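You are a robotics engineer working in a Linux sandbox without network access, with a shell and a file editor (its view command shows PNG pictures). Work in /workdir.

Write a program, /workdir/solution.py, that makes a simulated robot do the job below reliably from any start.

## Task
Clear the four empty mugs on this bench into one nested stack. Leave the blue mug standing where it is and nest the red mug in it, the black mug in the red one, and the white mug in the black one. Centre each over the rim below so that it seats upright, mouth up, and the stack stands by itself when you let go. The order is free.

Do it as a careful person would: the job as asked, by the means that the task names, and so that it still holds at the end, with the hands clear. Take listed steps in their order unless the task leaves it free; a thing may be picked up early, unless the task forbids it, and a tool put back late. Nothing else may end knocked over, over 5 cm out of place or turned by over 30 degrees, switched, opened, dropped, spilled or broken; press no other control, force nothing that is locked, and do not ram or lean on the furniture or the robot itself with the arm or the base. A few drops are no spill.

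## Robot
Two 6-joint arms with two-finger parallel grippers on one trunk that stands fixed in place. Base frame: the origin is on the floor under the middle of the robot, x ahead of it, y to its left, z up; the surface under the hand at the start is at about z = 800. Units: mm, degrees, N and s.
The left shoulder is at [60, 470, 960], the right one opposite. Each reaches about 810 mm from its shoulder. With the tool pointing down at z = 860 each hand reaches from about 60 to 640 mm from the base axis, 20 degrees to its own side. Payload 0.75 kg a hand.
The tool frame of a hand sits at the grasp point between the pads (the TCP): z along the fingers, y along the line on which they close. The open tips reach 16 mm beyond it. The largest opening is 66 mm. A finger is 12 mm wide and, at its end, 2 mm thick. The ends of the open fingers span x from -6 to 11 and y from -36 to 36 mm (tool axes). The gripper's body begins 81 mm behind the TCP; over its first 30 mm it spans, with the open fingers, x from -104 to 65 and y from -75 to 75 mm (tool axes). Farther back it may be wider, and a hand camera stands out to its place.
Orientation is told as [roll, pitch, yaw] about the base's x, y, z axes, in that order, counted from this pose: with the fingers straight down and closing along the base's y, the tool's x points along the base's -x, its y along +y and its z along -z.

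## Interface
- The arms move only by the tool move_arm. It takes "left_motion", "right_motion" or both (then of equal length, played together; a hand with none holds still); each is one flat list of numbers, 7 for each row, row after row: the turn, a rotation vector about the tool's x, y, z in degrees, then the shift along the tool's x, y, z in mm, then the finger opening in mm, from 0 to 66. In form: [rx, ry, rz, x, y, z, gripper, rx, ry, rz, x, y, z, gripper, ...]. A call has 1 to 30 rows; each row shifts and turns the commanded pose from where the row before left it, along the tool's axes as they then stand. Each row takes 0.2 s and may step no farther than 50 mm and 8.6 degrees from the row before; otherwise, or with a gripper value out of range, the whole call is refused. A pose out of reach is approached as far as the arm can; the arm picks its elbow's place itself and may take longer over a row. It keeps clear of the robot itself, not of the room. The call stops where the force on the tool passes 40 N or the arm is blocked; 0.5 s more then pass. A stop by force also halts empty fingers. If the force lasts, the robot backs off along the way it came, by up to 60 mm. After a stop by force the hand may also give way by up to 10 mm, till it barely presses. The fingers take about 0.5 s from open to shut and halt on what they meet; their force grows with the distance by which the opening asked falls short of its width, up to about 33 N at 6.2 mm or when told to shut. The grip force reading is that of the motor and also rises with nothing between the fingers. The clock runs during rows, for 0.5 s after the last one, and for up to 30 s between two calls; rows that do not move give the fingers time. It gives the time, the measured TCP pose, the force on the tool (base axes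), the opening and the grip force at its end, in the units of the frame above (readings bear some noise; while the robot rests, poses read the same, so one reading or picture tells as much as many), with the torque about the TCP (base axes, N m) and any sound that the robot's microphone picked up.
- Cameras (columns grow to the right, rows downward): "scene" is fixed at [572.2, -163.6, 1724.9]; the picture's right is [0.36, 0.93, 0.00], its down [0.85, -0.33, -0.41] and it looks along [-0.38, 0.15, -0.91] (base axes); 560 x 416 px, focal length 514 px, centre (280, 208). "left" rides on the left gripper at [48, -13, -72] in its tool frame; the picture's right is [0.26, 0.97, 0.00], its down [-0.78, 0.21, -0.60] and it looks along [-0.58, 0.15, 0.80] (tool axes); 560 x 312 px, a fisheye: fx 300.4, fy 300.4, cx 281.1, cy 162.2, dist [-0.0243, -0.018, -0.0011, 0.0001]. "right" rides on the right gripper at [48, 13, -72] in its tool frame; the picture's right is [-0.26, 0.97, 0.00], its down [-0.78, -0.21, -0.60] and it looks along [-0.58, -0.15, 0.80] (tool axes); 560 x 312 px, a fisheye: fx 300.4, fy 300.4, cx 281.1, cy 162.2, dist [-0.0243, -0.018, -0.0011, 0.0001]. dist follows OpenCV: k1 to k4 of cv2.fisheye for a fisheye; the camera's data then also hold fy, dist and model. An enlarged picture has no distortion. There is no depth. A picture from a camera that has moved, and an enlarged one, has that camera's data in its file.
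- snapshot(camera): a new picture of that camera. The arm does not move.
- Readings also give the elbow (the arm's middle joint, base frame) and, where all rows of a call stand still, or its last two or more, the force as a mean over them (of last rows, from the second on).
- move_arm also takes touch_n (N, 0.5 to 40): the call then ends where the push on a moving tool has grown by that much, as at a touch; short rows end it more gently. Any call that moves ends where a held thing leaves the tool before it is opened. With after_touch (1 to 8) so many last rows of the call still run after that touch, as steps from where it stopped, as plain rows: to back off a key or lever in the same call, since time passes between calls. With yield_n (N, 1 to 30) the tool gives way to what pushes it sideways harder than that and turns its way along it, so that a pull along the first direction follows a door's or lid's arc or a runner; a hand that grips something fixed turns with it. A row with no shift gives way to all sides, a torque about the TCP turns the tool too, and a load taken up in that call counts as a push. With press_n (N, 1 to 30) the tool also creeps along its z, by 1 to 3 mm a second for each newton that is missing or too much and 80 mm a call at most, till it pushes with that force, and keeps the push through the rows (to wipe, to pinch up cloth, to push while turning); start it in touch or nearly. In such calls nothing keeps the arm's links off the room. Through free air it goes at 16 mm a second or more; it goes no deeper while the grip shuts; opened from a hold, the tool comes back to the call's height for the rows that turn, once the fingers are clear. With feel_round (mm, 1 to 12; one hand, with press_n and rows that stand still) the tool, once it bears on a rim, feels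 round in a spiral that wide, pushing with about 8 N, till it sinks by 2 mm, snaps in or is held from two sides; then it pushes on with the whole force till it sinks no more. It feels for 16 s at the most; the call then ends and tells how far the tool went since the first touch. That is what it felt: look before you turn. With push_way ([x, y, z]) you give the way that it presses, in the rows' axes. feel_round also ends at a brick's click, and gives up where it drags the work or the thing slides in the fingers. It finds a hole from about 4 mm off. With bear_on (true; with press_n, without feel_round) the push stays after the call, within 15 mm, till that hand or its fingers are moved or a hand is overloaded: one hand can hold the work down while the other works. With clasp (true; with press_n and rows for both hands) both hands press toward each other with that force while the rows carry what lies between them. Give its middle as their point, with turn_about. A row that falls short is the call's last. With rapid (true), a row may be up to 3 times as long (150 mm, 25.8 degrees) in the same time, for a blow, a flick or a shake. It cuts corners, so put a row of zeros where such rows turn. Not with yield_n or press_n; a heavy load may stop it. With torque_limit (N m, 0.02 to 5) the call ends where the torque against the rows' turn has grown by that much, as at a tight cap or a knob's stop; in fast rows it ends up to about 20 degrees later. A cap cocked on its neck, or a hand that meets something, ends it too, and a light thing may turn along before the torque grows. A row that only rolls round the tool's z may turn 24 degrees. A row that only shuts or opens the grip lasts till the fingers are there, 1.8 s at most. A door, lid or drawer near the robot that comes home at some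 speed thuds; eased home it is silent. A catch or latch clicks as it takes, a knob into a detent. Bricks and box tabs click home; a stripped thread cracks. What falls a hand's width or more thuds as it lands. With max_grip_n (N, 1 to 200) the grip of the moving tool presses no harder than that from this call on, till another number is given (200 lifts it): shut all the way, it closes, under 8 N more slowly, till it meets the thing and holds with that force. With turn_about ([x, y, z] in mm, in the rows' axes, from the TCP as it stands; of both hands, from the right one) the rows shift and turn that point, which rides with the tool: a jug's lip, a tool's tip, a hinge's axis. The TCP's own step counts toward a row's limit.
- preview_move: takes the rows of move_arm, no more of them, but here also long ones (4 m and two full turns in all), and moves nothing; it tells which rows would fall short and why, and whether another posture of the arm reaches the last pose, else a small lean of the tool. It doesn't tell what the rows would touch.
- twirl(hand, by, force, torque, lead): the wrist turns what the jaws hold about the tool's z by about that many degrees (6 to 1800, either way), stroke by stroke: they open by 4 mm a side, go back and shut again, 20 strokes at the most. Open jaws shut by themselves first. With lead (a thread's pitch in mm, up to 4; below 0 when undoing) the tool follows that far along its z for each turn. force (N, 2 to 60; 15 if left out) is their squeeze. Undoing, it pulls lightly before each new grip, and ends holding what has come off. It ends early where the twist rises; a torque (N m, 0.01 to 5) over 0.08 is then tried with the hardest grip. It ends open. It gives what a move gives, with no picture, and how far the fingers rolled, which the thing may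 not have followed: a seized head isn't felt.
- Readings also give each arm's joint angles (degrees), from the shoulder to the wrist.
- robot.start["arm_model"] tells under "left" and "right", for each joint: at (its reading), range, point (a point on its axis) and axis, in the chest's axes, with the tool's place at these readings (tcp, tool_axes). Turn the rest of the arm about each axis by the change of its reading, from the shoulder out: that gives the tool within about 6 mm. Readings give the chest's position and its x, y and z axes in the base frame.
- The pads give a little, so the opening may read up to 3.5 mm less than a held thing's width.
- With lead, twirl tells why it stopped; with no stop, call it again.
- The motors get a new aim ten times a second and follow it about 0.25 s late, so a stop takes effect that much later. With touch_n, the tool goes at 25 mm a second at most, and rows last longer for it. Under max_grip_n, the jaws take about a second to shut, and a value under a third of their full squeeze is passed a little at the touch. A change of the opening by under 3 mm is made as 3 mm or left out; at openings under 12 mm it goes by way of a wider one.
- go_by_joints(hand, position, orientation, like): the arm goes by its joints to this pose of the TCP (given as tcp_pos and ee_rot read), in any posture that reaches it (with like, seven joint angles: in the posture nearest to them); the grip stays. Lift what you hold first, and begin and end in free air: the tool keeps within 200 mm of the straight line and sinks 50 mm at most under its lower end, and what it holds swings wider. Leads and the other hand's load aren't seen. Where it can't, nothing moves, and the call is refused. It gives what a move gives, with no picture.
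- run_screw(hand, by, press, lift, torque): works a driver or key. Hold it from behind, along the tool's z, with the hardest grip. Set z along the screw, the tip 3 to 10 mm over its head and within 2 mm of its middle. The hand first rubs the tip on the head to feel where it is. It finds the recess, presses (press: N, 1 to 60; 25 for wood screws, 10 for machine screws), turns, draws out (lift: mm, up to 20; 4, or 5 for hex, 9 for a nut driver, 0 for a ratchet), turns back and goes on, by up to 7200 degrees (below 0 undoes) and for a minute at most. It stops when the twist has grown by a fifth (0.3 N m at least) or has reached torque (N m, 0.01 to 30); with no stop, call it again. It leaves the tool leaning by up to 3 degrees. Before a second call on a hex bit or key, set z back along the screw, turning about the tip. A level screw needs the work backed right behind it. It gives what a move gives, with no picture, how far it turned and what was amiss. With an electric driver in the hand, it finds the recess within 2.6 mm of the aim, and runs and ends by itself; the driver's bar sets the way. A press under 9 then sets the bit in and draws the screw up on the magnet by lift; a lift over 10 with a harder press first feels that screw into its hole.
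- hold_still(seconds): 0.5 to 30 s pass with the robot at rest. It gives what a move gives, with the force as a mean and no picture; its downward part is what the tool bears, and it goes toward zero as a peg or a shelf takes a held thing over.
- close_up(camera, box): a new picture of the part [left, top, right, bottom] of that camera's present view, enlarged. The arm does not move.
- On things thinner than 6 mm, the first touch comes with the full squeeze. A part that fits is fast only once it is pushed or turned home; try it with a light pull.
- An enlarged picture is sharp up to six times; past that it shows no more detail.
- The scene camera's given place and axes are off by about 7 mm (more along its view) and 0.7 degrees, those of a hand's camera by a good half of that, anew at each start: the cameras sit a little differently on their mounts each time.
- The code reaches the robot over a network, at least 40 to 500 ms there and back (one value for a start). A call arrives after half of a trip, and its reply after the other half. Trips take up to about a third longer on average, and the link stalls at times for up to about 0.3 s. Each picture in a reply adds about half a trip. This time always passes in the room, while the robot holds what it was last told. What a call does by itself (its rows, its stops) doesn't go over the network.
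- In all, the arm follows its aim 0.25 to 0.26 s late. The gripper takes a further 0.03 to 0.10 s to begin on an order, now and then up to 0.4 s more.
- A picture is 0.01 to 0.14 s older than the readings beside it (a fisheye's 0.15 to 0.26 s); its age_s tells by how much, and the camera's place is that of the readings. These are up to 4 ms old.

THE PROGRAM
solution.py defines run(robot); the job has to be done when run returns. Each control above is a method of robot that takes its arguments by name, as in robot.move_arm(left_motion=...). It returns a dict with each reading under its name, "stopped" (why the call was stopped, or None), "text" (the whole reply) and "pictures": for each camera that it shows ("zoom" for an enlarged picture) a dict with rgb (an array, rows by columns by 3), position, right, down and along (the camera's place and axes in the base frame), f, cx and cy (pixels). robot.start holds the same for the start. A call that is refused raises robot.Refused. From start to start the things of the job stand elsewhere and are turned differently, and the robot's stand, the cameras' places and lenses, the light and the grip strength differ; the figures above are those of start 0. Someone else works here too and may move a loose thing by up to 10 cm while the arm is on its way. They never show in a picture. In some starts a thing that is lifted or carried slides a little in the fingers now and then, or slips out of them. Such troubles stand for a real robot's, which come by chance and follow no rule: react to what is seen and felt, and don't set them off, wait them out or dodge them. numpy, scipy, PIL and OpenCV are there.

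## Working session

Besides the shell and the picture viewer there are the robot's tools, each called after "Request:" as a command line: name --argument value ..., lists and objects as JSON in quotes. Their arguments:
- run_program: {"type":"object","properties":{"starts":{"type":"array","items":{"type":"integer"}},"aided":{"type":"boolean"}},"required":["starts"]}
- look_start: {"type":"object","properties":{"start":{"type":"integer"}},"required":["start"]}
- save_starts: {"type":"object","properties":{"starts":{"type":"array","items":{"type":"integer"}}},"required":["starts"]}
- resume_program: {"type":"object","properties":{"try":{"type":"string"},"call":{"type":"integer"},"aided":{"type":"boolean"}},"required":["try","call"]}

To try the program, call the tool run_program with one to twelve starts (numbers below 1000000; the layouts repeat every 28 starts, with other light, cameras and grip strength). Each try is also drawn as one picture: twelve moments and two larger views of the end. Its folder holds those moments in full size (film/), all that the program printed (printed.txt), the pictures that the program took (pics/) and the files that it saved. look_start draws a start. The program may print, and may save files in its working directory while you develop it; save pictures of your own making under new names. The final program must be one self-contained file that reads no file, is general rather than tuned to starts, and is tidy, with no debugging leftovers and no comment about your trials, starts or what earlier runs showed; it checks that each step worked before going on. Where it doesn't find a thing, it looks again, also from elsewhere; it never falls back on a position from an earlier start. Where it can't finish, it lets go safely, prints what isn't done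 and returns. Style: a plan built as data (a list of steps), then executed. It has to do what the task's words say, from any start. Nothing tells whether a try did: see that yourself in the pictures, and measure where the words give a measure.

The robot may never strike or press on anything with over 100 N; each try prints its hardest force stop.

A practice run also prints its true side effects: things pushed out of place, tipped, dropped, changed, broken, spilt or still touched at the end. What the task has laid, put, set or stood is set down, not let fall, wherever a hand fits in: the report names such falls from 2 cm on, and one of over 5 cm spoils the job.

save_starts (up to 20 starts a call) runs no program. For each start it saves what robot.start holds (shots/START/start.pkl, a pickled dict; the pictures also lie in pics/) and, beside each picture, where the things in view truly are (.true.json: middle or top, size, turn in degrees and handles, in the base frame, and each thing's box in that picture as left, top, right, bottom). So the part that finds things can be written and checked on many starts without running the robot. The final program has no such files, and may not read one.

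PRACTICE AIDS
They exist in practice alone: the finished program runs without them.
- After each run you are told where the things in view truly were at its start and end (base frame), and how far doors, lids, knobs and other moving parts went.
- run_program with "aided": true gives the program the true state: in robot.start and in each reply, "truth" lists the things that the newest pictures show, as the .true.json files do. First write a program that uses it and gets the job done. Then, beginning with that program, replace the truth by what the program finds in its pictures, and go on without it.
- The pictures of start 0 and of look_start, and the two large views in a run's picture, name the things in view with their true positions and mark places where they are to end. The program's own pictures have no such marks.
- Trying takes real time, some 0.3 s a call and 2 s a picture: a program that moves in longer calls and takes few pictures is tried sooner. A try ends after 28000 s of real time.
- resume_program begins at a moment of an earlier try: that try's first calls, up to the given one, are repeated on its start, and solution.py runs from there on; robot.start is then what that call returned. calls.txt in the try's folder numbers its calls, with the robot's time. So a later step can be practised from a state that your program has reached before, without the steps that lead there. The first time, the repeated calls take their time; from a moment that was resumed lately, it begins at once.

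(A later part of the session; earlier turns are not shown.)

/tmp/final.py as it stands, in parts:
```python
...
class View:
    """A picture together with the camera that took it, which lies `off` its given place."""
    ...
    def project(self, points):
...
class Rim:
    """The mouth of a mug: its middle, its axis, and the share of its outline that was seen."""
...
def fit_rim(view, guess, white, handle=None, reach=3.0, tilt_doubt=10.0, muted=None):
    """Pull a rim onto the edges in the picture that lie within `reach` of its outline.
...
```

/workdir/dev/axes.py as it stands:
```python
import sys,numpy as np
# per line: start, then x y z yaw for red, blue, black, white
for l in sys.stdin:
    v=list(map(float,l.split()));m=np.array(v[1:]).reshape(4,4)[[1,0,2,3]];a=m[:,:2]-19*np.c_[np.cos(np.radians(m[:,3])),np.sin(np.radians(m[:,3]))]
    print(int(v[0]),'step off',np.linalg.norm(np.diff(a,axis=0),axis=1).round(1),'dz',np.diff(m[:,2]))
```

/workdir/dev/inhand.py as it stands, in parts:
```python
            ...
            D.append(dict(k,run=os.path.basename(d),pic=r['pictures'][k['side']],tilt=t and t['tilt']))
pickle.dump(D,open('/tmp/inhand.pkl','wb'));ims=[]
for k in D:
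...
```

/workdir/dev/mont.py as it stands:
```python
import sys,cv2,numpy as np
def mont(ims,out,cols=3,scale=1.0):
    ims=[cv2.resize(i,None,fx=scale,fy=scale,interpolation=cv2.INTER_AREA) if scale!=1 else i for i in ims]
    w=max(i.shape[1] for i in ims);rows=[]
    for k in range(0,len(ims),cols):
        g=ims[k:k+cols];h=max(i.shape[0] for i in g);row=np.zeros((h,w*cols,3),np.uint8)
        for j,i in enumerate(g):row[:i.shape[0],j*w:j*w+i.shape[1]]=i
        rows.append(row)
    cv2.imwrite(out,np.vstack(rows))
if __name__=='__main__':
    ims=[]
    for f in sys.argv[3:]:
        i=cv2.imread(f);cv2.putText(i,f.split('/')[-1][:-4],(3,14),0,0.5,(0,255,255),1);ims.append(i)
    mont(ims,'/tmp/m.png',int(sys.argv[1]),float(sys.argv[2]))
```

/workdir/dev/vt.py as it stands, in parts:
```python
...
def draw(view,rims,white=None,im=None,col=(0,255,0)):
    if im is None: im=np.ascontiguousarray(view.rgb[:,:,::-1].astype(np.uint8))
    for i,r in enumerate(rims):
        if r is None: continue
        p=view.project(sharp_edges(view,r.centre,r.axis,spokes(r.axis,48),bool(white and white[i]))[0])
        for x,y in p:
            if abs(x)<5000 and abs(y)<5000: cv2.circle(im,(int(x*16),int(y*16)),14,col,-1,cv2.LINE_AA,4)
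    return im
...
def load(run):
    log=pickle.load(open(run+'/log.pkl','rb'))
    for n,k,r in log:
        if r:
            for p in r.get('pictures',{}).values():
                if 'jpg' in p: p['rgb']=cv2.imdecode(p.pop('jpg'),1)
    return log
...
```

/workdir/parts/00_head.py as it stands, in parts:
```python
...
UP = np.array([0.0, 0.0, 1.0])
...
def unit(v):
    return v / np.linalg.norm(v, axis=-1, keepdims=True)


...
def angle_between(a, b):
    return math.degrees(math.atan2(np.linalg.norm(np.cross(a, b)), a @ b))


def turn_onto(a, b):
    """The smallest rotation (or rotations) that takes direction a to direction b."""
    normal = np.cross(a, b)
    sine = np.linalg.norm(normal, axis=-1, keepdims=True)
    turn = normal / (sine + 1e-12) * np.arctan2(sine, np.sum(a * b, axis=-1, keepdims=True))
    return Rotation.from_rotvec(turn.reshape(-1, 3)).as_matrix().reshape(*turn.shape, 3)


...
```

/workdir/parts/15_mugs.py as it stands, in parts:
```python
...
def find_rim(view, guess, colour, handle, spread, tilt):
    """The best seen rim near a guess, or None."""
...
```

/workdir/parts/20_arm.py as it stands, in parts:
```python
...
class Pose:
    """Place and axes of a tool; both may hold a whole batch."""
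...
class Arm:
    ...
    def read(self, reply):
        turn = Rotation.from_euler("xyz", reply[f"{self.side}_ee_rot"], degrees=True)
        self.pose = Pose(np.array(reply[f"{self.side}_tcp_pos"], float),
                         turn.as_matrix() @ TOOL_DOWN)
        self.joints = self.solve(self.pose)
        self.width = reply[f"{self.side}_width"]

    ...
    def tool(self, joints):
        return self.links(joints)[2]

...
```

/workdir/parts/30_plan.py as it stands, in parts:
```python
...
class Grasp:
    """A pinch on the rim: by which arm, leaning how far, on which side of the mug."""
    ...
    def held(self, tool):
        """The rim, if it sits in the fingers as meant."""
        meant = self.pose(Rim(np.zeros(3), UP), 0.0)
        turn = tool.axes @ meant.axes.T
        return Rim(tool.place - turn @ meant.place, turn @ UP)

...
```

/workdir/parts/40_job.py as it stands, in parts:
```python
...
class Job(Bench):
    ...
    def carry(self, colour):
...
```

Request:
run_program --starts '[212,213,214,215,216,217,218,219,220,221,222,223]'

```text
start 212: the program ran to its end; ended at 346 s after 198 calls; force stops 0; side effects: none; picture: runs/038_start212/film.png
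truly, at the start (base frame, mm): mug middle [318.0, 206.0, 847.0], turned -120.0 degrees; mug middle [404.0, -134.0, 847.0], turned 13.0 degrees; mug middle [453.0, 44.0, 847.0], turned 174.0 degrees; mug middle [408.0, -373.0, 847.0], turned -27.0 degrees; blue second plug middle [552.0, 108.0, 807.0], turned 0.0 degrees; rehearsal cassette middle [557.0, -250.0, 805.0], turned -89.0 degrees; session bench purple drawer middle [406.0, -80.0, 678.0], slid to 0.0 (shut 0.0, open 340.0); blue patch lead middle [590.0, -37.0, 804.0]
truly, at the end (base frame, mm): mug middle [379.0, -122.0, 939.0], turned 117.0 degrees; mug middle [404.0, -134.0, 847.0], turned 13.0 degrees; mug middle [369.0, -142.0, 1030.0], turned -164.0 degrees; mug middle [389.0, -119.0, 1122.0], turned 80.0 degrees; red foam windscreen middle [552.0, -525.0, 835.0]
truly, parts that move: session bench purple drawer slides from 0 (shut) to 340 (open) mm: 0 at the start, 0 to 0 on the way, 0 at the end; session bench black drawer slides from 0 (shut) to 340 (open) mm: 0 at the start, 0 to 0 on the way, 0 at the end; green microphone end plug release tab turns from 0 (shut) to 9 (open) degrees: -0 at the start, -0 to -0 on the way, -0 at the end; lead tester test button slides from 0 (shut) to 3 (open) mm: -0 at the start, -0 to -0 on the way, -0 at the end; lead tester power switch turns from 0 (shut) to 50 (open) degrees: -0 at the start, -0 to -0 on the way, -0 at the end
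The four mugs stand in one stack.

start 213: the program ran to its end; ended at 295 s after 183 calls; force stops 0; side effects: none; picture: runs/038_start213/film.png
truly, at the start (base frame, mm): mug middle [420.0, 232.0, 847.0], turned 169.0 degrees; mug middle [304.0, -72.0, 847.0], turned 87.0 degrees; mug middle [454.0, 86.0, 847.0], turned 135.0 degrees; mug middle [398.0, -216.0, 847.0], turned 33.0 degrees; blue second plug middle [552.0, 158.0, 807.0], turned 0.0 degrees; rehearsal cassette middle [557.0, -200.0, 805.0], turned -89.0 degrees; blue first plug middle [627.0, 168.0, 807.0], turned 0.0 degrees; blue patch lead middle [590.0, 13.0, 804.0]; session bench purple drawer middle [406.0, -30.0, 678.0], slid to 0.0 (shut 0.0, open 340.0); microphone lead middle [589.0, 381.0, 805.0]
truly, at the end (base frame, mm): mug middle [289.0, -101.0, 939.0], turned -141.0 degrees; mug middle [304.0, -72.0, 847.0], turned 87.0 degrees; mug middle [285.0, -88.0, 1030.0], turned 173.0 degrees; mug middle [320.0, -92.0, 1122.0], turned -3.0 degrees; red foam windscreen middle [552.0, -475.0, 835.0]; green preamp end plug middle [537.0, 552.0, 810.0], turned 0.0 degrees
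truly, parts that move: session bench purple drawer slides from 0 (shut) to 340 (open) mm: 0 at the start, 0 to 0 on the way, 0 at the end; session bench black drawer slides from 0 (shut) to 340 (open) mm: 0 at the start, 0 to 0 on the way, 0 at the end; lead tester test button slides from 0 (shut) to 3 (open) mm: -0 at the start, -0 to -0 on the way, -0 at the end; headphone amplifier power switch turns from 0 (shut) to 50 (open) degrees: -0 at the start, -0 to -0 on the way, -0 at the end; session bench grey drawer slides from 0 (shut) to 340 (open) mm: 0 at the start, 0 to 0 on the way, 0 at the end
The four mugs stand in one stack.

start 214: the program ran to its end; ended at 342 s after 181 calls; force stops 0; side effects: none; picture: runs/038_start214/film.png
truly, at the start (base frame, mm): mug middle [297.0, 82.0, 847.0], turned 173.0 degrees; mug middle [356.0, -66.0, 847.0], turned -80.0 degrees; mug middle [476.0, 6.0, 847.0], turned -84.0 degrees; mug middle [354.0, -235.0, 847.0], turned 154.0 degrees; rehearsal cassette middle [557.0, -200.0, 805.0], turned -89.0 degrees; old drive middle [607.0, -360.0, 873.0], turned -90.0 degrees; blue second plug middle [552.0, 158.0, 807.0], turned 0.0 degrees; blank cassette middle [647.0, -210.0, 805.0], turned -86.0 degrees; blue patch lead middle [590.0, 13.0, 804.0]; session bench purple drawer middle [406.0, -30.0, 678.0], slid to 0.0 (shut 0.0, open 340.0)
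truly, at the end (base frame, mm): mug middle [341.0, -61.0, 939.0], turned -135.0 degrees; mug middle [356.0, -66.0, 847.0], turned -80.0 degrees; mug middle [370.0, -57.0, 1030.0], turned -32.0 degrees; mug middle [358.0, -31.0, 1122.0], turned 83.0 degrees; red foam windscreen middle [552.0, -475.0, 835.0]; green preamp end plug middle [537.0, 552.0, 810.0], turned 0.0 degrees
truly, parts that move: session bench purple drawer slides from 0 (shut) to 340 (open) mm: 0 at the start, 0 to 0 on the way, 0 at the end; lead tester test button slides from 0 (shut) to 3 (open) mm: -0 at the start, -0 to -0 on the way, -0 at the end; lead tester power switch turns from 0 (shut) to 50 (open) degrees: -0 at the start, -0 to -0 on the way, -0 at the end
The four mugs stand in one stack.

start 215: the program ran to its end; ended at 362 s after 165 calls; force stops 0; side effects: none; picture: runs/038_start215/film.png
truly, at the start (base frame, mm): mug middle [401.0, 261.0, 847.0], turned 33.0 degrees; mug middle [322.0, -14.0, 847.0], turned 56.0 degrees; mug middle [471.0, -14.0, 847.0], turned -71.0 degrees; mug middle [416.0, -155.0, 847.0], turned 9.0 degrees; blue second plug middle [552.0, 158.0, 807.0], turned 0.0 degrees; rehearsal cassette middle [557.0, -200.0, 805.0], turned -89.0 degrees; blue first plug middle [627.0, 168.0, 807.0], turned 0.0 degrees; blue patch lead middle [590.0, 13.0, 804.0]; session bench purple drawer middle [406.0, -30.0, 678.0], slid to 0.0 (shut 0.0, open 340.0); microphone lead middle [589.0, 381.0, 805.0]
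truly, at the end (base frame, mm): mug middle [323.0, -43.0, 939.0], turned -50.0 degrees; mug middle [322.0, -14.0, 847.0], turned 56.0 degrees; mug middle [326.0, -42.0, 1030.0], turned -34.0 degrees; mug middle [328.0, -40.0, 1121.0], turned -22.0 degrees; red foam windscreen middle [552.0, -475.0, 835.0]
truly, parts that move: session bench purple drawer slides from 0 (shut) to 340 (open) mm: 0 at the start, 0 to 0 on the way, 0 at the end; session bench black drawer slides from 0 (shut) to 340 (open) mm: 0 at the start, 0 to 0 on the way, 0 at the end; green microphone end plug release tab turns from 0 (shut) to 9 (open) degrees: -0 at the start, -0 to -0 on the way, -0 at the end; lead tester test button slides from 0 (shut) to 3 (open) mm: -0 at the start, -0 to -0 on the way, -0 at the end; lead tester power switch turns from 0 (shut) to 50 (open) degrees: -0 at the start, -0 to -0 on the way, -0 at the end
The four mugs stand in one stack.

start 216: the program ran to its end; ended at 281 s after 156 calls; force stops 0; side effects: none; picture: runs/038_start216/film.png
truly, at the start (base frame, mm): mug middle [384.0, 92.0, 847.0], turned -13.0 degrees; mug middle [286.0, -72.0, 847.0], turned 175.0 degrees; mug middle [475.0, -93.0, 847.0], turned 88.0 degrees; mug middle [366.0, -243.0, 847.0], turned 147.0 degrees; blue second plug middle [552.0, 108.0, 807.0], turned 0.0 degrees; rehearsal cassette middle [557.0, -250.0, 805.0], turned -89.0 degrees; blue patch lead middle [590.0, -37.0, 804.0]; blue first plug middle [627.0, 118.0, 807.0], turned 0.0 degrees; old drive middle [607.0, -410.0, 873.0], turned -90.0 degrees; session bench purple drawer middle [406.0, -80.0, 678.0], slid to 0.0 (shut 0.0, open 340.0)
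truly, at the end (base frame, mm): mug middle [309.0, -91.0, 939.0], turned -75.0 degrees; mug middle [286.0, -72.0, 847.0], turned 175.0 degrees; mug middle [302.0, -56.0, 1030.0], turned 100.0 degrees; mug middle [308.0, -54.0, 1121.0], turned 80.0 degrees; red foam windscreen middle [552.0, -525.0, 835.0]
truly, parts that move: session bench purple drawer slides from 0 (shut) to 340 (open) mm: 0 at the start, 0 to 0 on the way, 0 at the end; session bench black drawer slides from 0 (shut) to 340 (open) mm: 0 at the start, 0 to 0 on the way, 0 at the end; television remote mute button slides from 0 (shut) to 3 (open) mm: -0 at the start, -0 to -0 on the way, -0 at the end; lead tester power switch turns from 0 (shut) to 50 (open) degrees: -0 at the start, -0 to -0 on the way, -0 at the end
The four mugs stand in one stack.

start 217: the program ran to its end; ended at 278 s after 162 calls; force stops 0; side effects: none; picture: runs/038_start217/film.png
truly, at the start (base frame, mm): mug middle [439.0, 200.0, 847.0], turned -122.0 degrees; mug middle [346.0, -60.0, 847.0], turned 179.0 degrees; mug middle [532.0, -7.0, 847.0], turned -88.0 degrees; mug middle [462.0, -227.0, 847.0], turned 167.0 degrees; blue second plug middle [602.0, 158.0, 807.0], turned 0.0 degrees; rehearsal cassette middle [607.0, -200.0, 805.0], turned -89.0 degrees
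truly, at the end (base frame, mm): mug middle [369.0, -78.0, 939.0], turned -75.0 degrees; mug middle [346.0, -60.0, 847.0], turned 179.0 degrees; mug middle [358.0, -78.0, 1030.0], turned -110.0 degrees; mug middle [350.0, -50.0, 1122.0], turned 142.0 degrees
truly, parts that move: session bench black drawer slides from 0 (shut) to 340 (open) mm: 0 at the start, 0 to 0 on the way, 0 at the end; session bench purple drawer slides from 0 (shut) to 340 (open) mm: 0 at the start, 0 to 0 on the way, 0 at the end; lead tester test button slides from 0 (shut) to 3 (open) mm: -0 at the start, -0 to -0 on the way, -0 at the end; television remote source button slides from 0 (shut) to 3 (open) mm: -0 at the start, -0 to -0 on the way, -0 at the end
The four mugs stand in one stack.

start 218: the program ran to its end; ended at 327 s after 160 calls; force stops 0; side effects: none; picture: runs/038_start218/film.png
truly, at the start (base frame, mm): mug middle [335.0, 197.0, 847.0], turned 43.0 degrees; mug middle [295.0, -56.0, 847.0], turned -123.0 degrees; mug middle [442.0, -70.0, 847.0], turned 55.0 degrees; mug middle [434.0, -308.0, 847.0], turned -133.0 degrees; blue second plug middle [552.0, 158.0, 807.0], turned 0.0 degrees; rehearsal cassette middle [557.0, -200.0, 805.0], turned -89.0 degrees; blue patch lead middle [590.0, 13.0, 804.0]; session bench purple drawer middle [406.0, -30.0, 678.0], slid to 0.0 (shut 0.0, open 340.0)
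truly, at the end (base frame, mm): mug middle [290.0, -32.0, 939.0], turned 147.0 degrees; mug middle [295.0, -56.0, 847.0], turned -123.0 degrees; mug middle [321.0, -39.0, 1030.0], turned 15.0 degrees; mug middle [320.0, -53.0, 1122.0], turned -27.0 degrees; red foam windscreen middle [552.0, -475.0, 835.0]
truly, parts that move: session bench purple drawer slides from 0 (shut) to 340 (open) mm: 0 at the start, 0 to 0 on the way, 0 at the end; session bench black drawer slides from 0 (shut) to 340 (open) mm: 0 at the start, 0 to 0 on the way, 0 at the end; lead tester power switch turns from 0 (shut) to 50 (open) degrees: -0 at the start, -0 to -0 on the way, -0 at the end; session bench grey drawer slides from 0 (shut) to 340 (open) mm: 0 at the start, 0 to 0 on the way, 0 at the end; television remote mute button slides from 0 (shut) to 3 (open) mm: -0 at the start, -0 to -0 on the way, -0 at the end
The four mugs stand in one stack.

start 219: the program ran to its end; ended at 281 s after 151 calls; force stops 0; side effects: none; picture: runs/038_start219/film.png
truly, at the start (base frame, mm): mug middle [345.0, 246.0, 847.0], turned -9.0 degrees; mug middle [335.0, -35.0, 847.0], turned -30.0 degrees; mug middle [485.0, -7.0, 847.0], turned 89.0 degrees; mug middle [425.0, -203.0, 847.0], turned 164.0 degrees; blue second plug middle [552.0, 158.0, 807.0], turned 0.0 degrees; rehearsal cassette middle [557.0, -200.0, 805.0], turned -89.0 degrees; session bench purple drawer middle [406.0, -30.0, 678.0], slid to 0.0 (shut 0.0, open 340.0); blue patch lead middle [590.0, 13.0, 804.0]
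truly, at the end (base frame, mm): mug middle [324.0, -43.0, 939.0], turned -74.0 degrees; mug middle [334.0, -35.0, 847.0], turned -30.0 degrees; mug middle [320.0, -6.0, 1030.0], turned 85.0 degrees; mug middle [312.0, -7.0, 1121.0], turned 114.0 degrees; red foam windscreen middle [552.0, -475.0, 835.0]
truly, parts that move: session bench purple drawer slides from 0 (shut) to 340 (open) mm: 0 at the start, 0 to 0 on the way, 0 at the end; session bench black drawer slides from 0 (shut) to 340 (open) mm: 0 at the start, 0 to 0 on the way, 0 at the end; green microphone end plug release tab turns from 0 (shut) to 9 (open) degrees: -0 at the start, -0 to -0 on the way, -0 at the end; lead tester power switch turns from 0 (shut) to 50 (open) degrees: -0 at the start, -0 to -0 on the way, -0 at the end; lead tester test button slides from 0 (shut) to 3 (open) mm: -0 at the start, -0 to -0 on the way, -0 at the end; cassette record key slides from 0 (shut) to 3 (open) mm: -0 at the start, -0 to -0 on the way, -0 at the end
The four mugs stand in one stack.

start 220: the program ran to its end; ended at 294 s after 169 calls; force stops 0; side effects: none; picture: runs/038_start220/film.png
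truly, at the start (base frame, mm): mug middle [332.0, 285.0, 847.0], turned 103.0 degrees; mug middle [338.0, -50.0, 847.0], turned 0.0 degrees; mug middle [420.0, 71.0, 847.0], turned 9.0 degrees; mug middle [390.0, -188.0, 847.0], turned 120.0 degrees; blue second plug middle [552.0, 158.0, 807.0], turned 0.0 degrees; rehearsal cassette middle [557.0, -200.0, 805.0], turned -89.0 degrees; blue patch lead middle [590.0, 13.0, 804.0]; session bench purple drawer middle [406.0, -30.0, 678.0], slid to 0.0 (shut 0.0, open 340.0)
truly, at the end (base frame, mm): mug middle [302.0, -51.0, 939.0], turned -176.0 degrees; mug middle [338.0, -50.0, 847.0], turned 0.0 degrees; mug middle [335.0, -42.0, 1030.0], turned 27.0 degrees; mug middle [329.0, -34.0, 1122.0], turned 61.0 degrees; red foam windscreen middle [552.0, -475.0, 835.0]
truly, parts that move: session bench purple drawer slides from 0 (shut) to 340 (open) mm: 0 at the start, 0 to 0 on the way, 0 at the end; session bench black drawer slides from 0 (shut) to 340 (open) mm: 0 at the start, 0 to 0 on the way, 0 at the end; lead tester power switch turns from 0 (shut) to 50 (open) degrees: -0 at the start, -0 to -0 on the way, -0 at the end; cassette record key slides from 0 (shut) to 3 (open) mm: -0 at the start, -0 to -0 on the way, -0 at the end
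The four mugs stand in one stack.

start 221: the program ran to its end; ended at 2547 s after 1422 calls; force stops 0; side effects: mug0 tipped; mug2 tipped; mug4 tipped; picture: runs/038_start221/film.png
truly, at the start (base frame, mm): mug middle [339.0, 228.0, 847.0], turned -147.0 degrees; mug middle [344.0, -48.0, 847.0], turned -107.0 degrees; mug middle [472.0, -39.0, 847.0], turned -117.0 degrees; mug middle [424.0, -278.0, 847.0], turned 125.0 degrees; blue second plug middle [552.0, 158.0, 807.0], turned 0.0 degrees; rehearsal cassette middle [557.0, -200.0, 805.0], turned -89.0 degrees; session bench purple drawer middle [406.0, -30.0, 678.0], slid to 0.0 (shut 0.0, open 340.0); blue patch lead middle [590.0, 13.0, 804.0]
truly, at the end (base frame, mm): mug middle [416.0, -133.0, 831.0], turned 162.0 degrees; mug middle [344.0, -48.0, 847.0], turned -107.0 degrees; mug middle [515.0, -314.0, 831.0], turned -12.0 degrees; mug middle [369.0, -641.0, 831.0], turned -44.0 degrees; red foam windscreen middle [552.0, -475.0, 835.0]; green preamp end plug middle [537.0, 552.0, 810.0], turned 0.0 degrees
truly, parts that move: session bench purple drawer slides from 0 (shut) to 340 (open) mm: 0 at the start, 0 to 0 on the way, 0 at the end; session bench black drawer slides from 0 (shut) to 340 (open) mm: 0 at the start, 0 to 0 on the way, 0 at the end; headphone amplifier power switch turns from 0 (shut) to 50 (open) degrees: -0 at the start, -0 to -0 on the way, -0 at the end; lead tester power switch turns from 0 (shut) to 50 (open) degrees: -0 at the start, -0 to -0 on the way, -0 at the end; lead tester test button slides from 0 (shut) to 3 (open) mm: -0 at the start, -0 to -0 on the way, -0 at the end; session bench grey drawer slides from 0 (shut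) to 340 (open) mm: 0 at the start, 0 to 0 on the way, 0 at the end; television remote mute button slides from 0 (shut) to 3 (open) mm: -0 at the start, -0 to -0 on the way, -0 at the end; cassette record key slides from 0 (shut) to 3 (open) mm: -0 at the start, -0 to -0 on the way, -0 at the end
Setback: the right arm was stopped (stopped in row 12 (right hand): the held thing left the tool; the commanded pose is now the measured one).
Setback: not found: the white mug.
Setback: not found: the white mug.
Setback: not found: the white mug.
Setback: not found: the white mug.
Setback: not found: the white mug.
Setback: not found: the white mug.
Setback: not found: the white mug.
Setback: not found: the white mug.
Setback: not found: the white mug.
Setback: not found: the white mug.
Setback: not found: the white mug.
Setback: not found: the white mug.
Setback: not found: the white mug.
Not done, or not seen to be: the white mug in the stack.

start 222: the program ran to its end; ended at 400 s after 178 calls; force stops 0; side effects: none; picture: runs/038_start222/film.png
truly, at the start (base frame, mm): mug middle [288.0, 60.0, 847.0], turned -1.0 degrees; mug middle [285.0, -85.0, 847.0], turned 97.0 degrees; mug middle [476.0, -24.0, 847.0], turned 97.0 degrees; mug middle [364.0, -365.0, 847.0], turned 163.0 degrees; blue second plug middle [552.0, 108.0, 807.0], turned 0.0 degrees; blue patch lead middle [590.0, -37.0, 804.0]
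truly, at the end (base frame, mm): mug middle [298.0, -88.0, 939.0], turned 54.0 degrees; mug middle [285.0, -85.0, 847.0], turned 97.0 degrees; mug middle [287.0, -85.0, 1030.0], turned 90.0 degrees; mug middle [274.0, -88.0, 1121.0], turned 133.0 degrees; red foam windscreen middle [552.0, -525.0, 835.0]
truly, parts that move: session bench purple drawer slides from 0 (shut) to 340 (open) mm: 0 at the start, 0 to 0 on the way, 0 at the end; lead tester test button slides from 0 (shut) to 3 (open) mm: -0 at the start, -0 to -0 on the way, -0 at the end; lead tester power switch turns from 0 (shut) to 50 (open) degrees: -0 at the start, -0 to -0 on the way, -0 at the end; cassette rewind key slides from 0 (shut) to 3 (open) mm: -0 at the start, -0 to -0 on the way, -0 at the end; cassette play key slides from 0 (shut) to 3 (open) mm: -0 at the start, -0 to -0 on the way, -0 at the end
The four mugs stand in one stack.

start 223: the program ran to its end; ended at 330 s after 184 calls; force stops 0; side effects: none; picture: runs/038_start223/film.png
truly, at the start (base frame, mm): mug middle [327.0, 281.0, 847.0], turned -28.0 degrees; mug middle [340.0, 63.0, 847.0], turned 27.0 degrees; mug middle [467.0, -3.0, 847.0], turned 92.0 degrees; mug middle [380.0, -195.0, 847.0], turned -4.0 degrees; blue second plug middle [552.0, 208.0, 807.0], turned 0.0 degrees; rehearsal cassette middle [557.0, -150.0, 805.0], turned -89.0 degrees; blue patch lead middle [590.0, 63.0, 804.0]; blue first plug middle [627.0, 218.0, 807.0], turned 0.0 degrees; session bench purple drawer middle [406.0, 20.0, 678.0], slid to 0.0 (shut 0.0, open 340.0)
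truly, at the end (base frame, mm): mug middle [319.0, 38.0, 939.0], turned -107.0 degrees; mug middle [340.0, 63.0, 847.0], turned 27.0 degrees; mug middle [335.0, 68.0, 1030.0], turned 52.0 degrees; mug middle [339.0, 42.0, 1121.0], turned -36.0 degrees; red foam windscreen middle [552.0, -425.0, 835.0]; green preamp end plug middle [537.0, 602.0, 810.0], turned 0.0 degrees
truly, parts that move: session bench purple drawer slides from 0 (shut) to 340 (open) mm: 0 at the start, 0 to 0 on the way, 0 at the end; session bench black drawer slides from 0 (shut) to 340 (open) mm: 0 at the start, 0 to 0 on the way, 0 at the end; green microphone end plug release tab turns from 0 (shut) to 9 (open) degrees: -0 at the start, -0 to -0 on the way, -0 at the end; lead tester test button slides from 0 (shut) to 3 (open) mm: -0 at the start, -0 to -0 on the way, -0 at the end; lead tester power switch turns from 0 (shut) to 50 (open) degrees: -0 at the start, -0 to -0 on the way, -0 at the end; session bench grey drawer slides from 0 (shut) to 340 (open) mm: 0 at the start, 0 to 0 on the way, 0 at the end
The four mugs stand in one stack.
```

```bash
cd /workdir; python3 dev/axes.py <<'E'
212 379 -122 939 117 404 -134 847 13 369 -142 1030 -164 389 -119 1122 80
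213 289 -101 939 -141 304 -72 847 87 285 -88 1030 173 320 -92 1122 -3
214 341 -61 939 -135 356 -66 847 -80 370 -57 1030 -32 358 -31 1122 83
215 323 -43 939 -50 322 -14 847 56 326 -42 1030 -34 328 -40 1121 -22
216 309 -91 939 -75 286 -72 847 175 302 -56 1030 100 308 -54 1121 80
217 369 -78 939 -75 346 -60 847 179 358 -78 1030 -110 350 -50 1122 142
218 290 -32 939 147 295 -56 847 -123 321 -39 1030 15 320 -53 1122 -27
219 324 -43 939 -74 334 -35 847 -30 320 -6 1030 85 312 -7 1121 114
220 302 -51 939 -176 338 -50 847 0 335 -42 1030 27 329 -34 1122 61
222 298 -88 939 54 285 -85 847 97 287 -85 1030 90 274 -88 1121 133
223 319 38 939 -107 340 63 847 27 335 68 1030 52 339 42 1121 -36
E
awk '$2>170 && $2<290 && $4!="close_up"' runs/038_start221/calls.txt | tr '\n' ';' | sed 's/ s move_arm//g'
```

```text
212 step off [2.2 2.2 1.8] dz [92. 91. 92.]
213 step off [2.1 1.3 2.9] dz [92. 91. 92.]
214 step off [1.8 0.8 3.4] dz [92. 91. 92.]
215 step off [1.4 3.  1.5] dz [92. 91. 91.]
216 step off [1.3 2.4 2.1] dz [92. 91. 91.]
217 step off [1.1 0.6 1.6] dz [92. 91. 92.]
218 step off [2.4 3.6 0.6] dz [92. 91. 92.]
219 step off [1.4 0.5 1.5] dz [92. 91. 91.]
220 step off [2.  3.  1.7] dz [92. 91. 92.]
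222 step off [0.7 0.7 2.1] dz [92. 91. 91.]
223 step off [2.3 3.4 0.4] dz [92. 91. 91.]
87 171.7;88 175.9;89 176.0 s snapshot;101 192.6;102 192.7 s snapshot;104 196.4;105 198.3;106 199.3;107 200.3;108 201.4;109 203.0;110 204.9;111 212.7;112 219.9;113 222.1;114 223.2 s hold_still;115 223.3 s snapshot;118 228.3;119 229.9;120 232.3;121 239.2;122 241.2;123 245.3;124 245.4 s snapshot;138 268.8;139 268.9 s snapshot;152 276.3;153 276.4 s snapshot;164 287.6;
```

View /workdir/runs/038_start221/film.png

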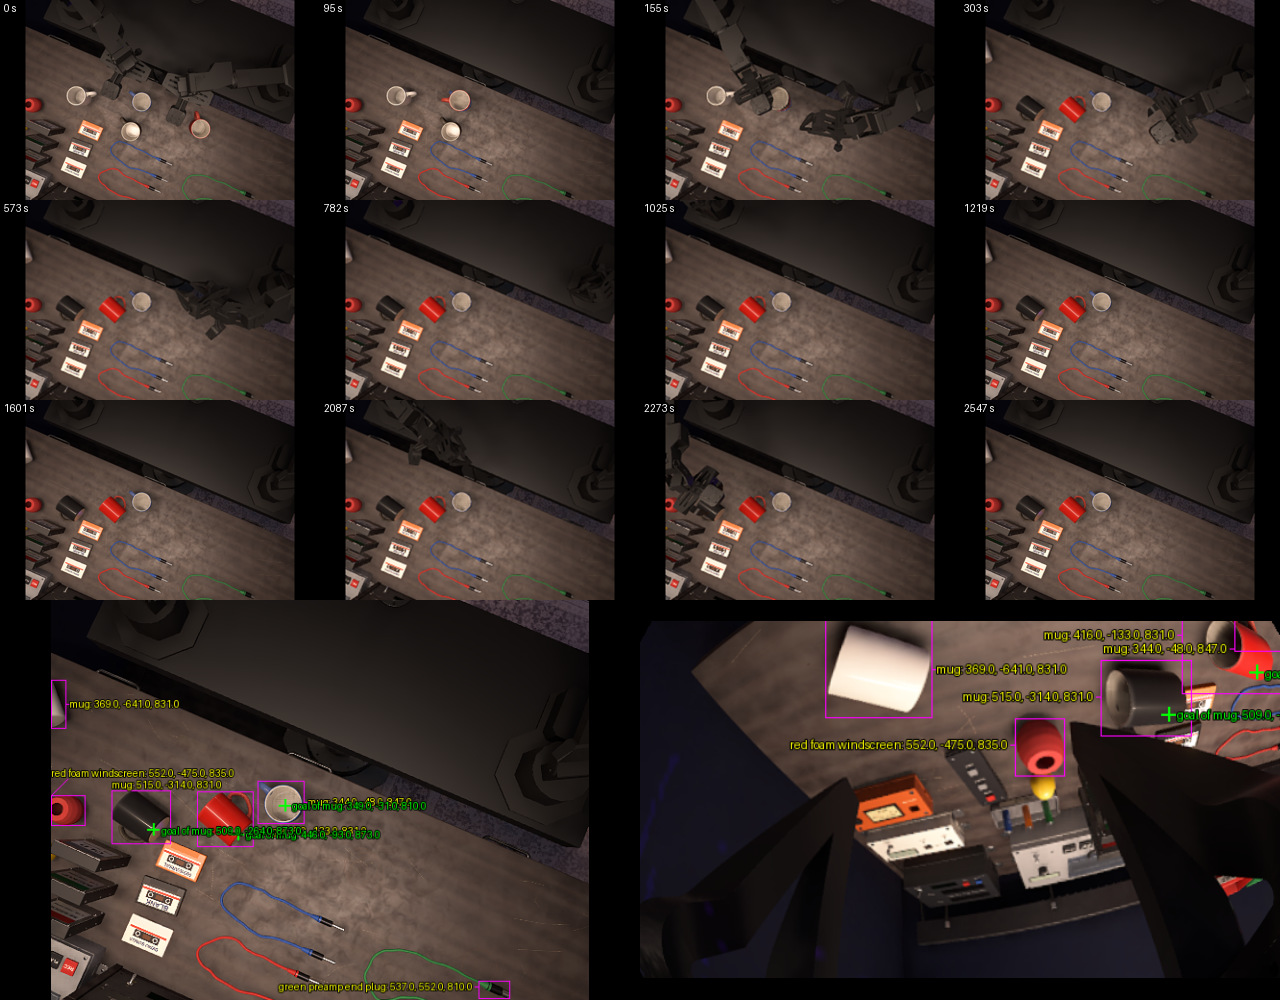

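```bash
cd /workdir; ls runs/038_start221/pics | grep png | sed -n '118,150p' | tr '\n' ' '; sed -n '112,120p' runs/038_start221/calls.txt | tr '\n' ';'
```

```text
1089_zoom.png 108_scene.png 1090_zoom.png 1091_zoom.png 1092_zoom.png 1093_zoom.png 1094_zoom.png 1096_left.png 1097_zoom.png 1098_zoom.png 1099_zoom.png 109_zoom.png 1100_zoom.png 1101_zoom.png 1102_zoom.png 1103_zoom.png 1104_zoom.png 1105_zoom.png 1106_zoom.png 1107_zoom.png 1108_zoom.png 1109_zoom.png 110_zoom.png 1110_zoom.png 1111_zoom.png 1112_zoom.png 1114_left.png 1115_zoom.png 1116_zoom.png 1117_zoom.png 1118_zoom.png 1119_zoom.png 111_zoom.png 112 219.9 s move_arm;113 222.1 s move_arm;114 223.2 s hold_still;115 223.3 s snapshot;116 223.5 s close_up;117 224.5 s close_up;118 228.3 s move_arm;119 229.9 s move_arm;120 232.3 s move_arm;
```

```bash
cd /workdir; ls runs/038_start221/pics | grep -E '^1[0-4][0-9]_.*png' | tr '\n' ' '; ls runs/038_start221/film
```

```text
100_zoom.png 103_zoom.png 108_scene.png 109_zoom.png 110_zoom.png 111_zoom.png 112_zoom.png 113_zoom.png 114_zoom.png 115_zoom.png 116_zoom.png 117_zoom.png 118_zoom.png 120_zoom.png 122_right.png 123_zoom.png 137_left.png 138_zoom.png 139_zoom.png 148_scene.png 149_zoom.png 00_0s.png
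01_95s.png
02_155s.png
03_303s.png
04_573s.png
05_782s.png
06_1025s.png
07_1219s.png
08_1601s.png
09_2087s.png
10_2273s.png
11_2547s.png
```

```bash
cd /workdir/runs/038_start221/pics; python3 -c "
import cv2,numpy as np
a=[cv2.imread(f+'.png') for f in ('137_left','148_scene')]
cv2.imwrite('/tmp/m.png',np.hstack([cv2.resize(a[0],(898,500),interpolation=cv2.INTER_CUBIC),cv2.resize(a[1],(673,500))]))"
```

```text
(no output)
```

View /tmp/m.png

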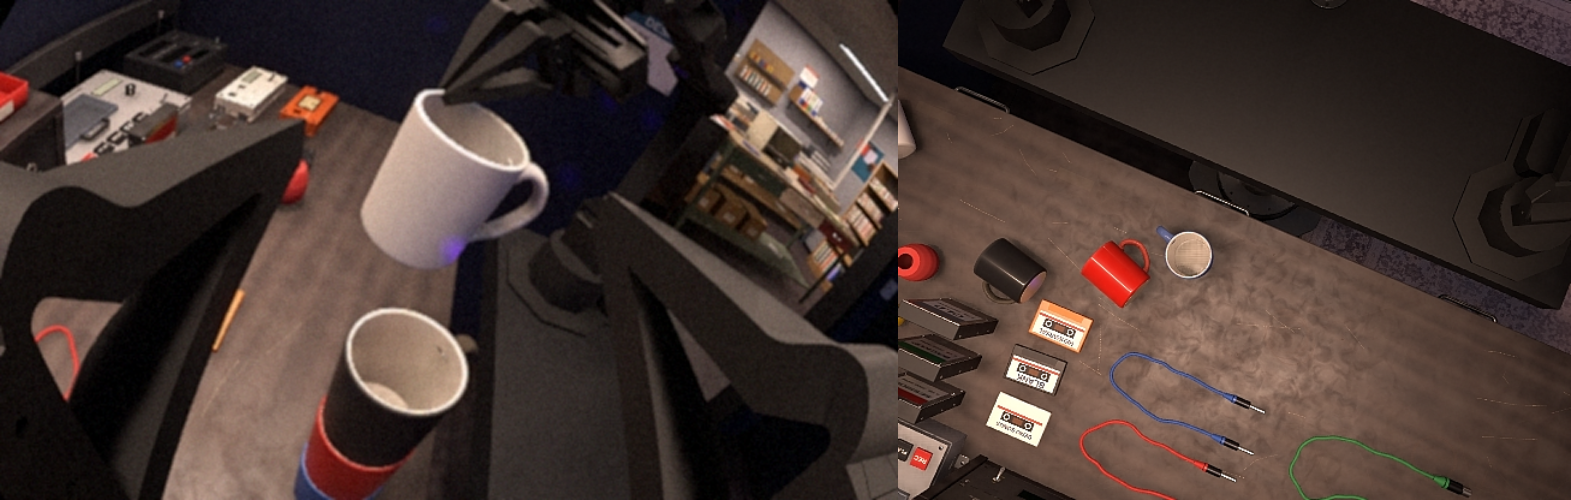

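```bash
cd /workdir; cat > /tmp/a.py <<'E'
exec(open('/workdir/dev/vt.py').read())
im=cv2.imread('runs/038_start221/pics/137_left.png');out=[cv2.resize(im[0:150,220:370],(380,380),interpolation=cv2.INTER_CUBIC)]
for run in ('034_start127','034_start129','034_start124'):
    L=load('runs/'+run);i=max(i for i,e in enumerate(L) if e[0]=='note:watch');j=max(j for j in range(i) if L[j][0]=='snapshot');v=View(next(iter(L[j][2]['pictures'].values())))
    k=max(k for k in range(j) if L[k][2] and 'left_tcp_pos' in L[k][2]);s='right' if 'left' in L[j][2]['pictures'] else 'left';x,y=v.project(np.array(L[k][2][s+'_tcp_pos'])-[0,0,20]).astype(int)
    x,y=np.clip(x,75,485),np.clip(y,75,237);out.append(cv2.resize(draw(v,[])[y-75:y+75,x-75:x+75],(380,380),interpolation=cv2.INTER_CUBIC));print(run,L[k][2][s+'_width'],[l for l in open('runs/'+run+'/dbg.txt') if 'choose' in l][-1][:50])
cv2.imwrite('/tmp/m.png',np.hstack(out))
E
python3 /tmp/a.py; grep -h -B4 "left the tool\|held thing" runs/0[23][0-9]_start*/dbg.txt | grep -E "lifted|carried|SETBACK| seat| watch" | sed -E 's/ +/ /g; s/SETBACK.*row ([0-9]+).*tcp/SLIP row \1 tcp/' | cut -c1-70 | awk '/SLIP/{print p" => "$0} {p=$0}' | cut -c1-130
```

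```text
034_start127 7.7 107 198.5 choose right 45.0 1 110.0 70.0 goal [ 37
034_start129 6.0 109 175.1 choose right 35.0 1 120.0 80.0 goal [ 30
034_start124 7.2 104 182.1 choose right 35.0 -1 -20.0 50.0 goal [ 3
124 198.8 lifted tcp [ 392.7 -217.4 920.8] w7.0 F[ -2. 1. -13.] => 125 202.6 SLIP row 7 tcp [ 368.7 -213. 1032.9] w0.0 F[-4. 0. -2
178 299.7 lifted tcp [342.6 81.3 914.5] w5.3 F[ 0. -1. -12.] => 179 303.5 SLIP row 6 tcp [ 282.1 68.5 1004.8] w0.0 F[ 2. -5. 4.]
 17 40.4 lifted tcp [326.1 253.3 912.3] w3.8 F[ 1. -1. -14.] =>  18 44.6 SLIP row 7 tcp [333.7 197.1 974.5] w0.0 F[-1. 2. -1.]
178 295.1 lifted tcp [485.2 -7.4 924.5] w5.8 F[ 4. -3. -11.] => 179 299.5 SLIP row 7 tcp [ 464.5 82.8 1026. ] w0.0 F[ 4. -3. 1.]
129 223.4 lifted tcp [526.1 41.2 932.8] w6.5 F[ -2. 0. -13.] => 130 227.7 SLIP row 5 tcp [484.5 96.4 984.9] w0.0 F[-6. 3. -2.]
 17 38.5 lifted tcp [326.3 251.7 911. ] w4.0 F[ 0. -2. -13.] =>  18 42.6 SLIP row 6 tcp [306.3 214.3 976.4] w0.0 F[-1. 2. -2.]
187 314.5 lifted tcp [539.9 -69.1 920.6] w3.6 F[-1. 1. -6.] => 188 318.4 SLIP row 5 tcp [547.2 -35.1 927.7] w0.0 F[-3. -2. -2.]
116 189.4 lifted tcp [ 434.8 -191.6 923.3] w8.4 F[ -2. 0. -11.] => 117 198.0 SLIP row 27 tcp [ 291.5 -158.7 1208.2] w0.0 F[ 1. -3.
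 17 34.9 lifted tcp [368. 253.9 918.3] w5.3 F[ 1. -0. -12.] =>  18 38.9 SLIP row 5 tcp [366.1 220.7 956.7] w0.0 F[-2. 1. -0.]
170 282.5 lifted tcp [550.1 5.8 927. ] w4.6 F[ 19. -13. -5.] => 171 287.8 SLIP row 11 tcp [ 501.3 140.3 1072.5] w0.0 F[-0. -1. 1.]
146 221.9 lifted tcp [ 257.6 -284.8 915. ] w6.4 F[ 2. 1. -15.] => 147 226.0 SLIP row 7 tcp [ 281.8 -293.2 1001.7] w0.0 F[-2. -2. -
 18 33.2 lifted tcp [328.9 51.8 919.1] w4.3 F[ 7. 11. -7.] =>  19 37.1 SLIP row 6 tcp [337.1 -19. 989.6] w0.0 F[-2. -1. -2.]
 48 77.7 lifted tcp [369.5 -23.2 910.4] w4.9 F[ -0. -2. -13.] =>  49 82.0 SLIP row 8 tcp [ 375.7 -76.8 1015.7] w0.0 F[-1. 0. 0.]
124 187.2 lifted tcp [522.2 -87.6 916.2] w6.3 F[ -0. 0. -12.] => 125 191.5 SLIP row 7 tcp [ 535.1 -171.2 1010. ] w0.0 F[0. 1. 1.]
125 191.5 SLIP row 7 tcp [ 535.1 -171.2 1010. ] w0.0 F[0. 1. 1.] =>  74 131.4 SLIP row 3 tcp [496.4 30.5 934. ] w0.0 F[-0. 2. -1.]
147 258.8 lifted tcp [ 309.6 -179.5 914.6] w8.0 F[ 1. 1. -14.] => 148 263.1 SLIP row 4 tcp [ 315.6 -197.5 949.9] w0.0 F[-1. 0. 0.]
115 239.2 lifted tcp [ 404.9 -225.9 917.9] w8.1 F[ 1. 1. -13.] => 116 243.7 SLIP row 5 tcp [ 403. -251.6 983.3] w0.0 F[-2. 1. 0.]
```

View /tmp/m.png

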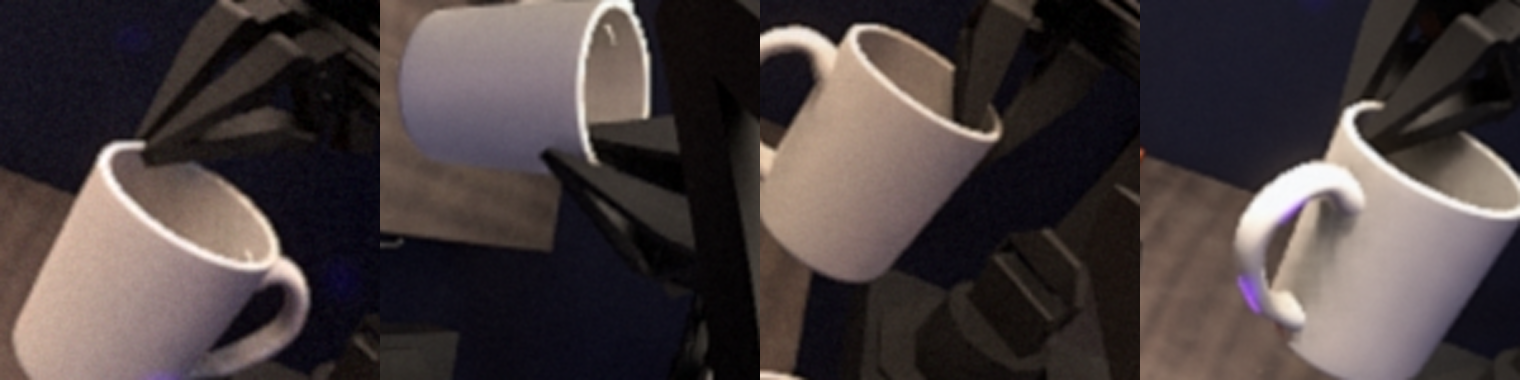

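```bash
cd /workdir; python3 - <<'E'
import glob,re,numpy as np
R=[]
for f in sorted(glob.glob('runs/0[23][0-9]_start*/dbg.txt')):
    if int(f[5:8])<27: continue
    lean=None;first=False
    for l in open(f):
        if ' choose ' in l: lean=float(l.split('choose')[1].split()[1])
        if ' lifted ' in l: w0=float(re.search(r'w([\d.]+)',l).group(1));first=True
        if ' seat ' in l and first:
            first=False;o=np.array(re.search(r'off \[(.*?)\]',l).group(1).split(),float);t=np.array(re.search(r'tilt \[(.*?)\]',l).group(1).split(),float);w=float(re.search(r' w([\d.]+)',l).group(1))
            R.append((o[2],np.hypot(*t),lean,w0,w,f[5:-8]))
R.sort();print(len(R),np.percentile([r[0] for r in R],[10,50,90]))
for r in R[:12]: print('gap %.0f tilt %.0f lean %d w %.1f->%.1f %s'%r)
print('tilt>10:',[(round(r[0]),round(r[1]),r[2],r[3],r[4]) for r in R if r[1]>10])
E
cat > /tmp/a.py <<'E'
exec(open('/workdir/dev/vt.py').read())
D=pickle.load(open('/tmp/inhand.pkl','rb'))
for k in D:
    v=View(k['pic'],k['axes']@k['mount']);tool=Pose(k['place'],k['axes']);g=Grasp(None,k['lean'],k['gside']);best=None
    for lean,slide in itertools.product(np.arange(-45.,56.,10.),(0,8,16)):
        guess=replace(g,lean=lean).held(tool);guess.centre-=slide*guess.axis;rim=fit_rim(v,guess,k['colour']=='white',reach=6.);x,y,z=rim.axis@tool.axes
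        if rim.seen>(best.seen if best else .3) and abs(y)<.2 and angle_between(rim.axis,guess.axis)<15 and np.linalg.norm(rim.centre-guess.centre)<22: best=rim
    tip=tool.carry(np.array([[2.,0,16]]))[0];m=g.held(tool)
    print(k['colour'][0],int(k['lean']),'%.0f'%((m.centre-tip)@m.axis),best and '%.0f s%.2f'%((best.centre-tip)@best.axis,best.seen),end=' | ')
E
python3 /tmp/a.py
```

```text
140 [28.3  39.4  45.32]
gap 11 tilt 5 lean 45 w 5.1->4.6 028_start102
gap 13 tilt 10 lean 45 w 6.9->3.9 032_start114
gap 16 tilt 7 lean 35 w 3.6->3.6 028_start104
gap 16 tilt 8 lean 35 w 3.4->3.4 028_start103
gap 16 tilt 3 lean 35 w 3.5->3.5 027_start22
gap 17 tilt 11 lean 25 w 5.6->4.4 034_start125
gap 23 tilt 3 lean 45 w 7.4->7.4 028_start2
gap 23 tilt 2 lean 35 w 5.8->3.6 029_start105
gap 23 tilt 6 lean 25 w 6.1->4.9 029_start106
gap 26 tilt 10 lean 45 w 6.0->4.9 037_start142
gap 26 tilt 4 lean 15 w 5.2->5.2 030_start118
gap 27 tilt 5 lean 35 w 12.1->4.6 028_start105
tilt>10: [(17, 11, 25.0, 5.6, 4.4), (26, 10, 45.0, 6.0, 4.9), (28, 11, 45.0, 6.1, 5.2), (30, 10, 45.0, 6.5, 4.9), (39, 15, 45.0, 4.9, 4.3), (40, 13, 35.0, 5.3, 4.2), (44, 11, 25.0, 5.2, 4.6), (44, 12, 45.0, 4.6, 4.6), (45, 10, 25.0, 5.8, 4.9), (45, 14, 45.0, 5.9, 5.3), (48, 20, 45.0, 4.8, 4.2)]
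w 15 28 28 s0.60 | w 35 25 None | w 35 25 None | b 15 28 32 s0.44 | b 45 21 None | b 45 21 21 s0.57 | w 15 28 None | w 15 28 35 s0.48 | b 15 28 31 s0.44 | w 15 28 17 s0.49 | w 15 28 29 s0.50 | w -30 25 22 s0.44 | w -30 25 12 s0.56 | b 35 25 27 s0.57 | b -45 16 23 s0.49 | b -45 16 14 s0.67 | w 15 28 30 s0.54 | w 15 28 30 s0.37 | w -30 25 27 s0.47 | w -30 25 24 s0.58 | b 15 28 33 s0.41 | b -45 16 15 s0.55 | b -45 16 12 s0.67 | w 15 28 30 s0.46 | w -30 25 25 s0.37 | w -30 25 18 s0.56 | b 15 28 31 s0.63 | b 25 27 10 s0.36 | b 25 27 26 s0.63 | 
```

```bash
cd /workdir; cat > /tmp/a.py <<'E'
exec(open('/workdir/dev/vt.py').read())
j=json.load(open('runs/038_start221/pics/137_left.json'));j['rgb']=cv2.imread('runs/038_start221/pics/137_left.png')[:,:,::-1];v=View(j)
def ray(px,dist):
    best=min(((np.linalg.norm(v.project(v.eye+dist*d)-px),tuple(d)) for d in unit(np.array([[a,b,1] for a in np.linspace(-.6,.6,61) for b in np.linspace(-.6,.6,61)])@v.axes)));return v.eye+dist*np.array(best[1])
b=max((find_rim(v,Rim(ray([254,225],d),UP),'black',None,25,10.) for d in (300,340)),key=lambda r:r.seen if r else 0)
w=max((find_rim(v,Rim(ray([295,82],d),UP),'white',None,25,20.) for d in (260,290,320,350)),key=lambda r:r.seen if r else 0)
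U=turn_onto(b.axis,UP);print(b,w,'foot-base',U@(w.foot-b.centre+4.5*b.axis),'tilt',np.degrees((U@w.axis)[:2]))
cv2.imwrite('/tmp/m.png',cv2.resize(draw(v,[b,w],[0,1])[20:300,170:400],None,fx=2,fy=2))
E
python3 /tmp/a.py
```

```text
Rim(centre=array([ 341.64,  -28.39, 1089.95]), axis=array([0.03, 0.  , 1.  ]), seen=1.0) Rim(centre=array([ 354.5 , -121.34, 1201.06]), axis=array([-0.08,  0.01,  1.  ]), seen=0.8819444444444444) foot-base [ 19.81 -93.95  21.09] tilt [-6.14  0.31]
```

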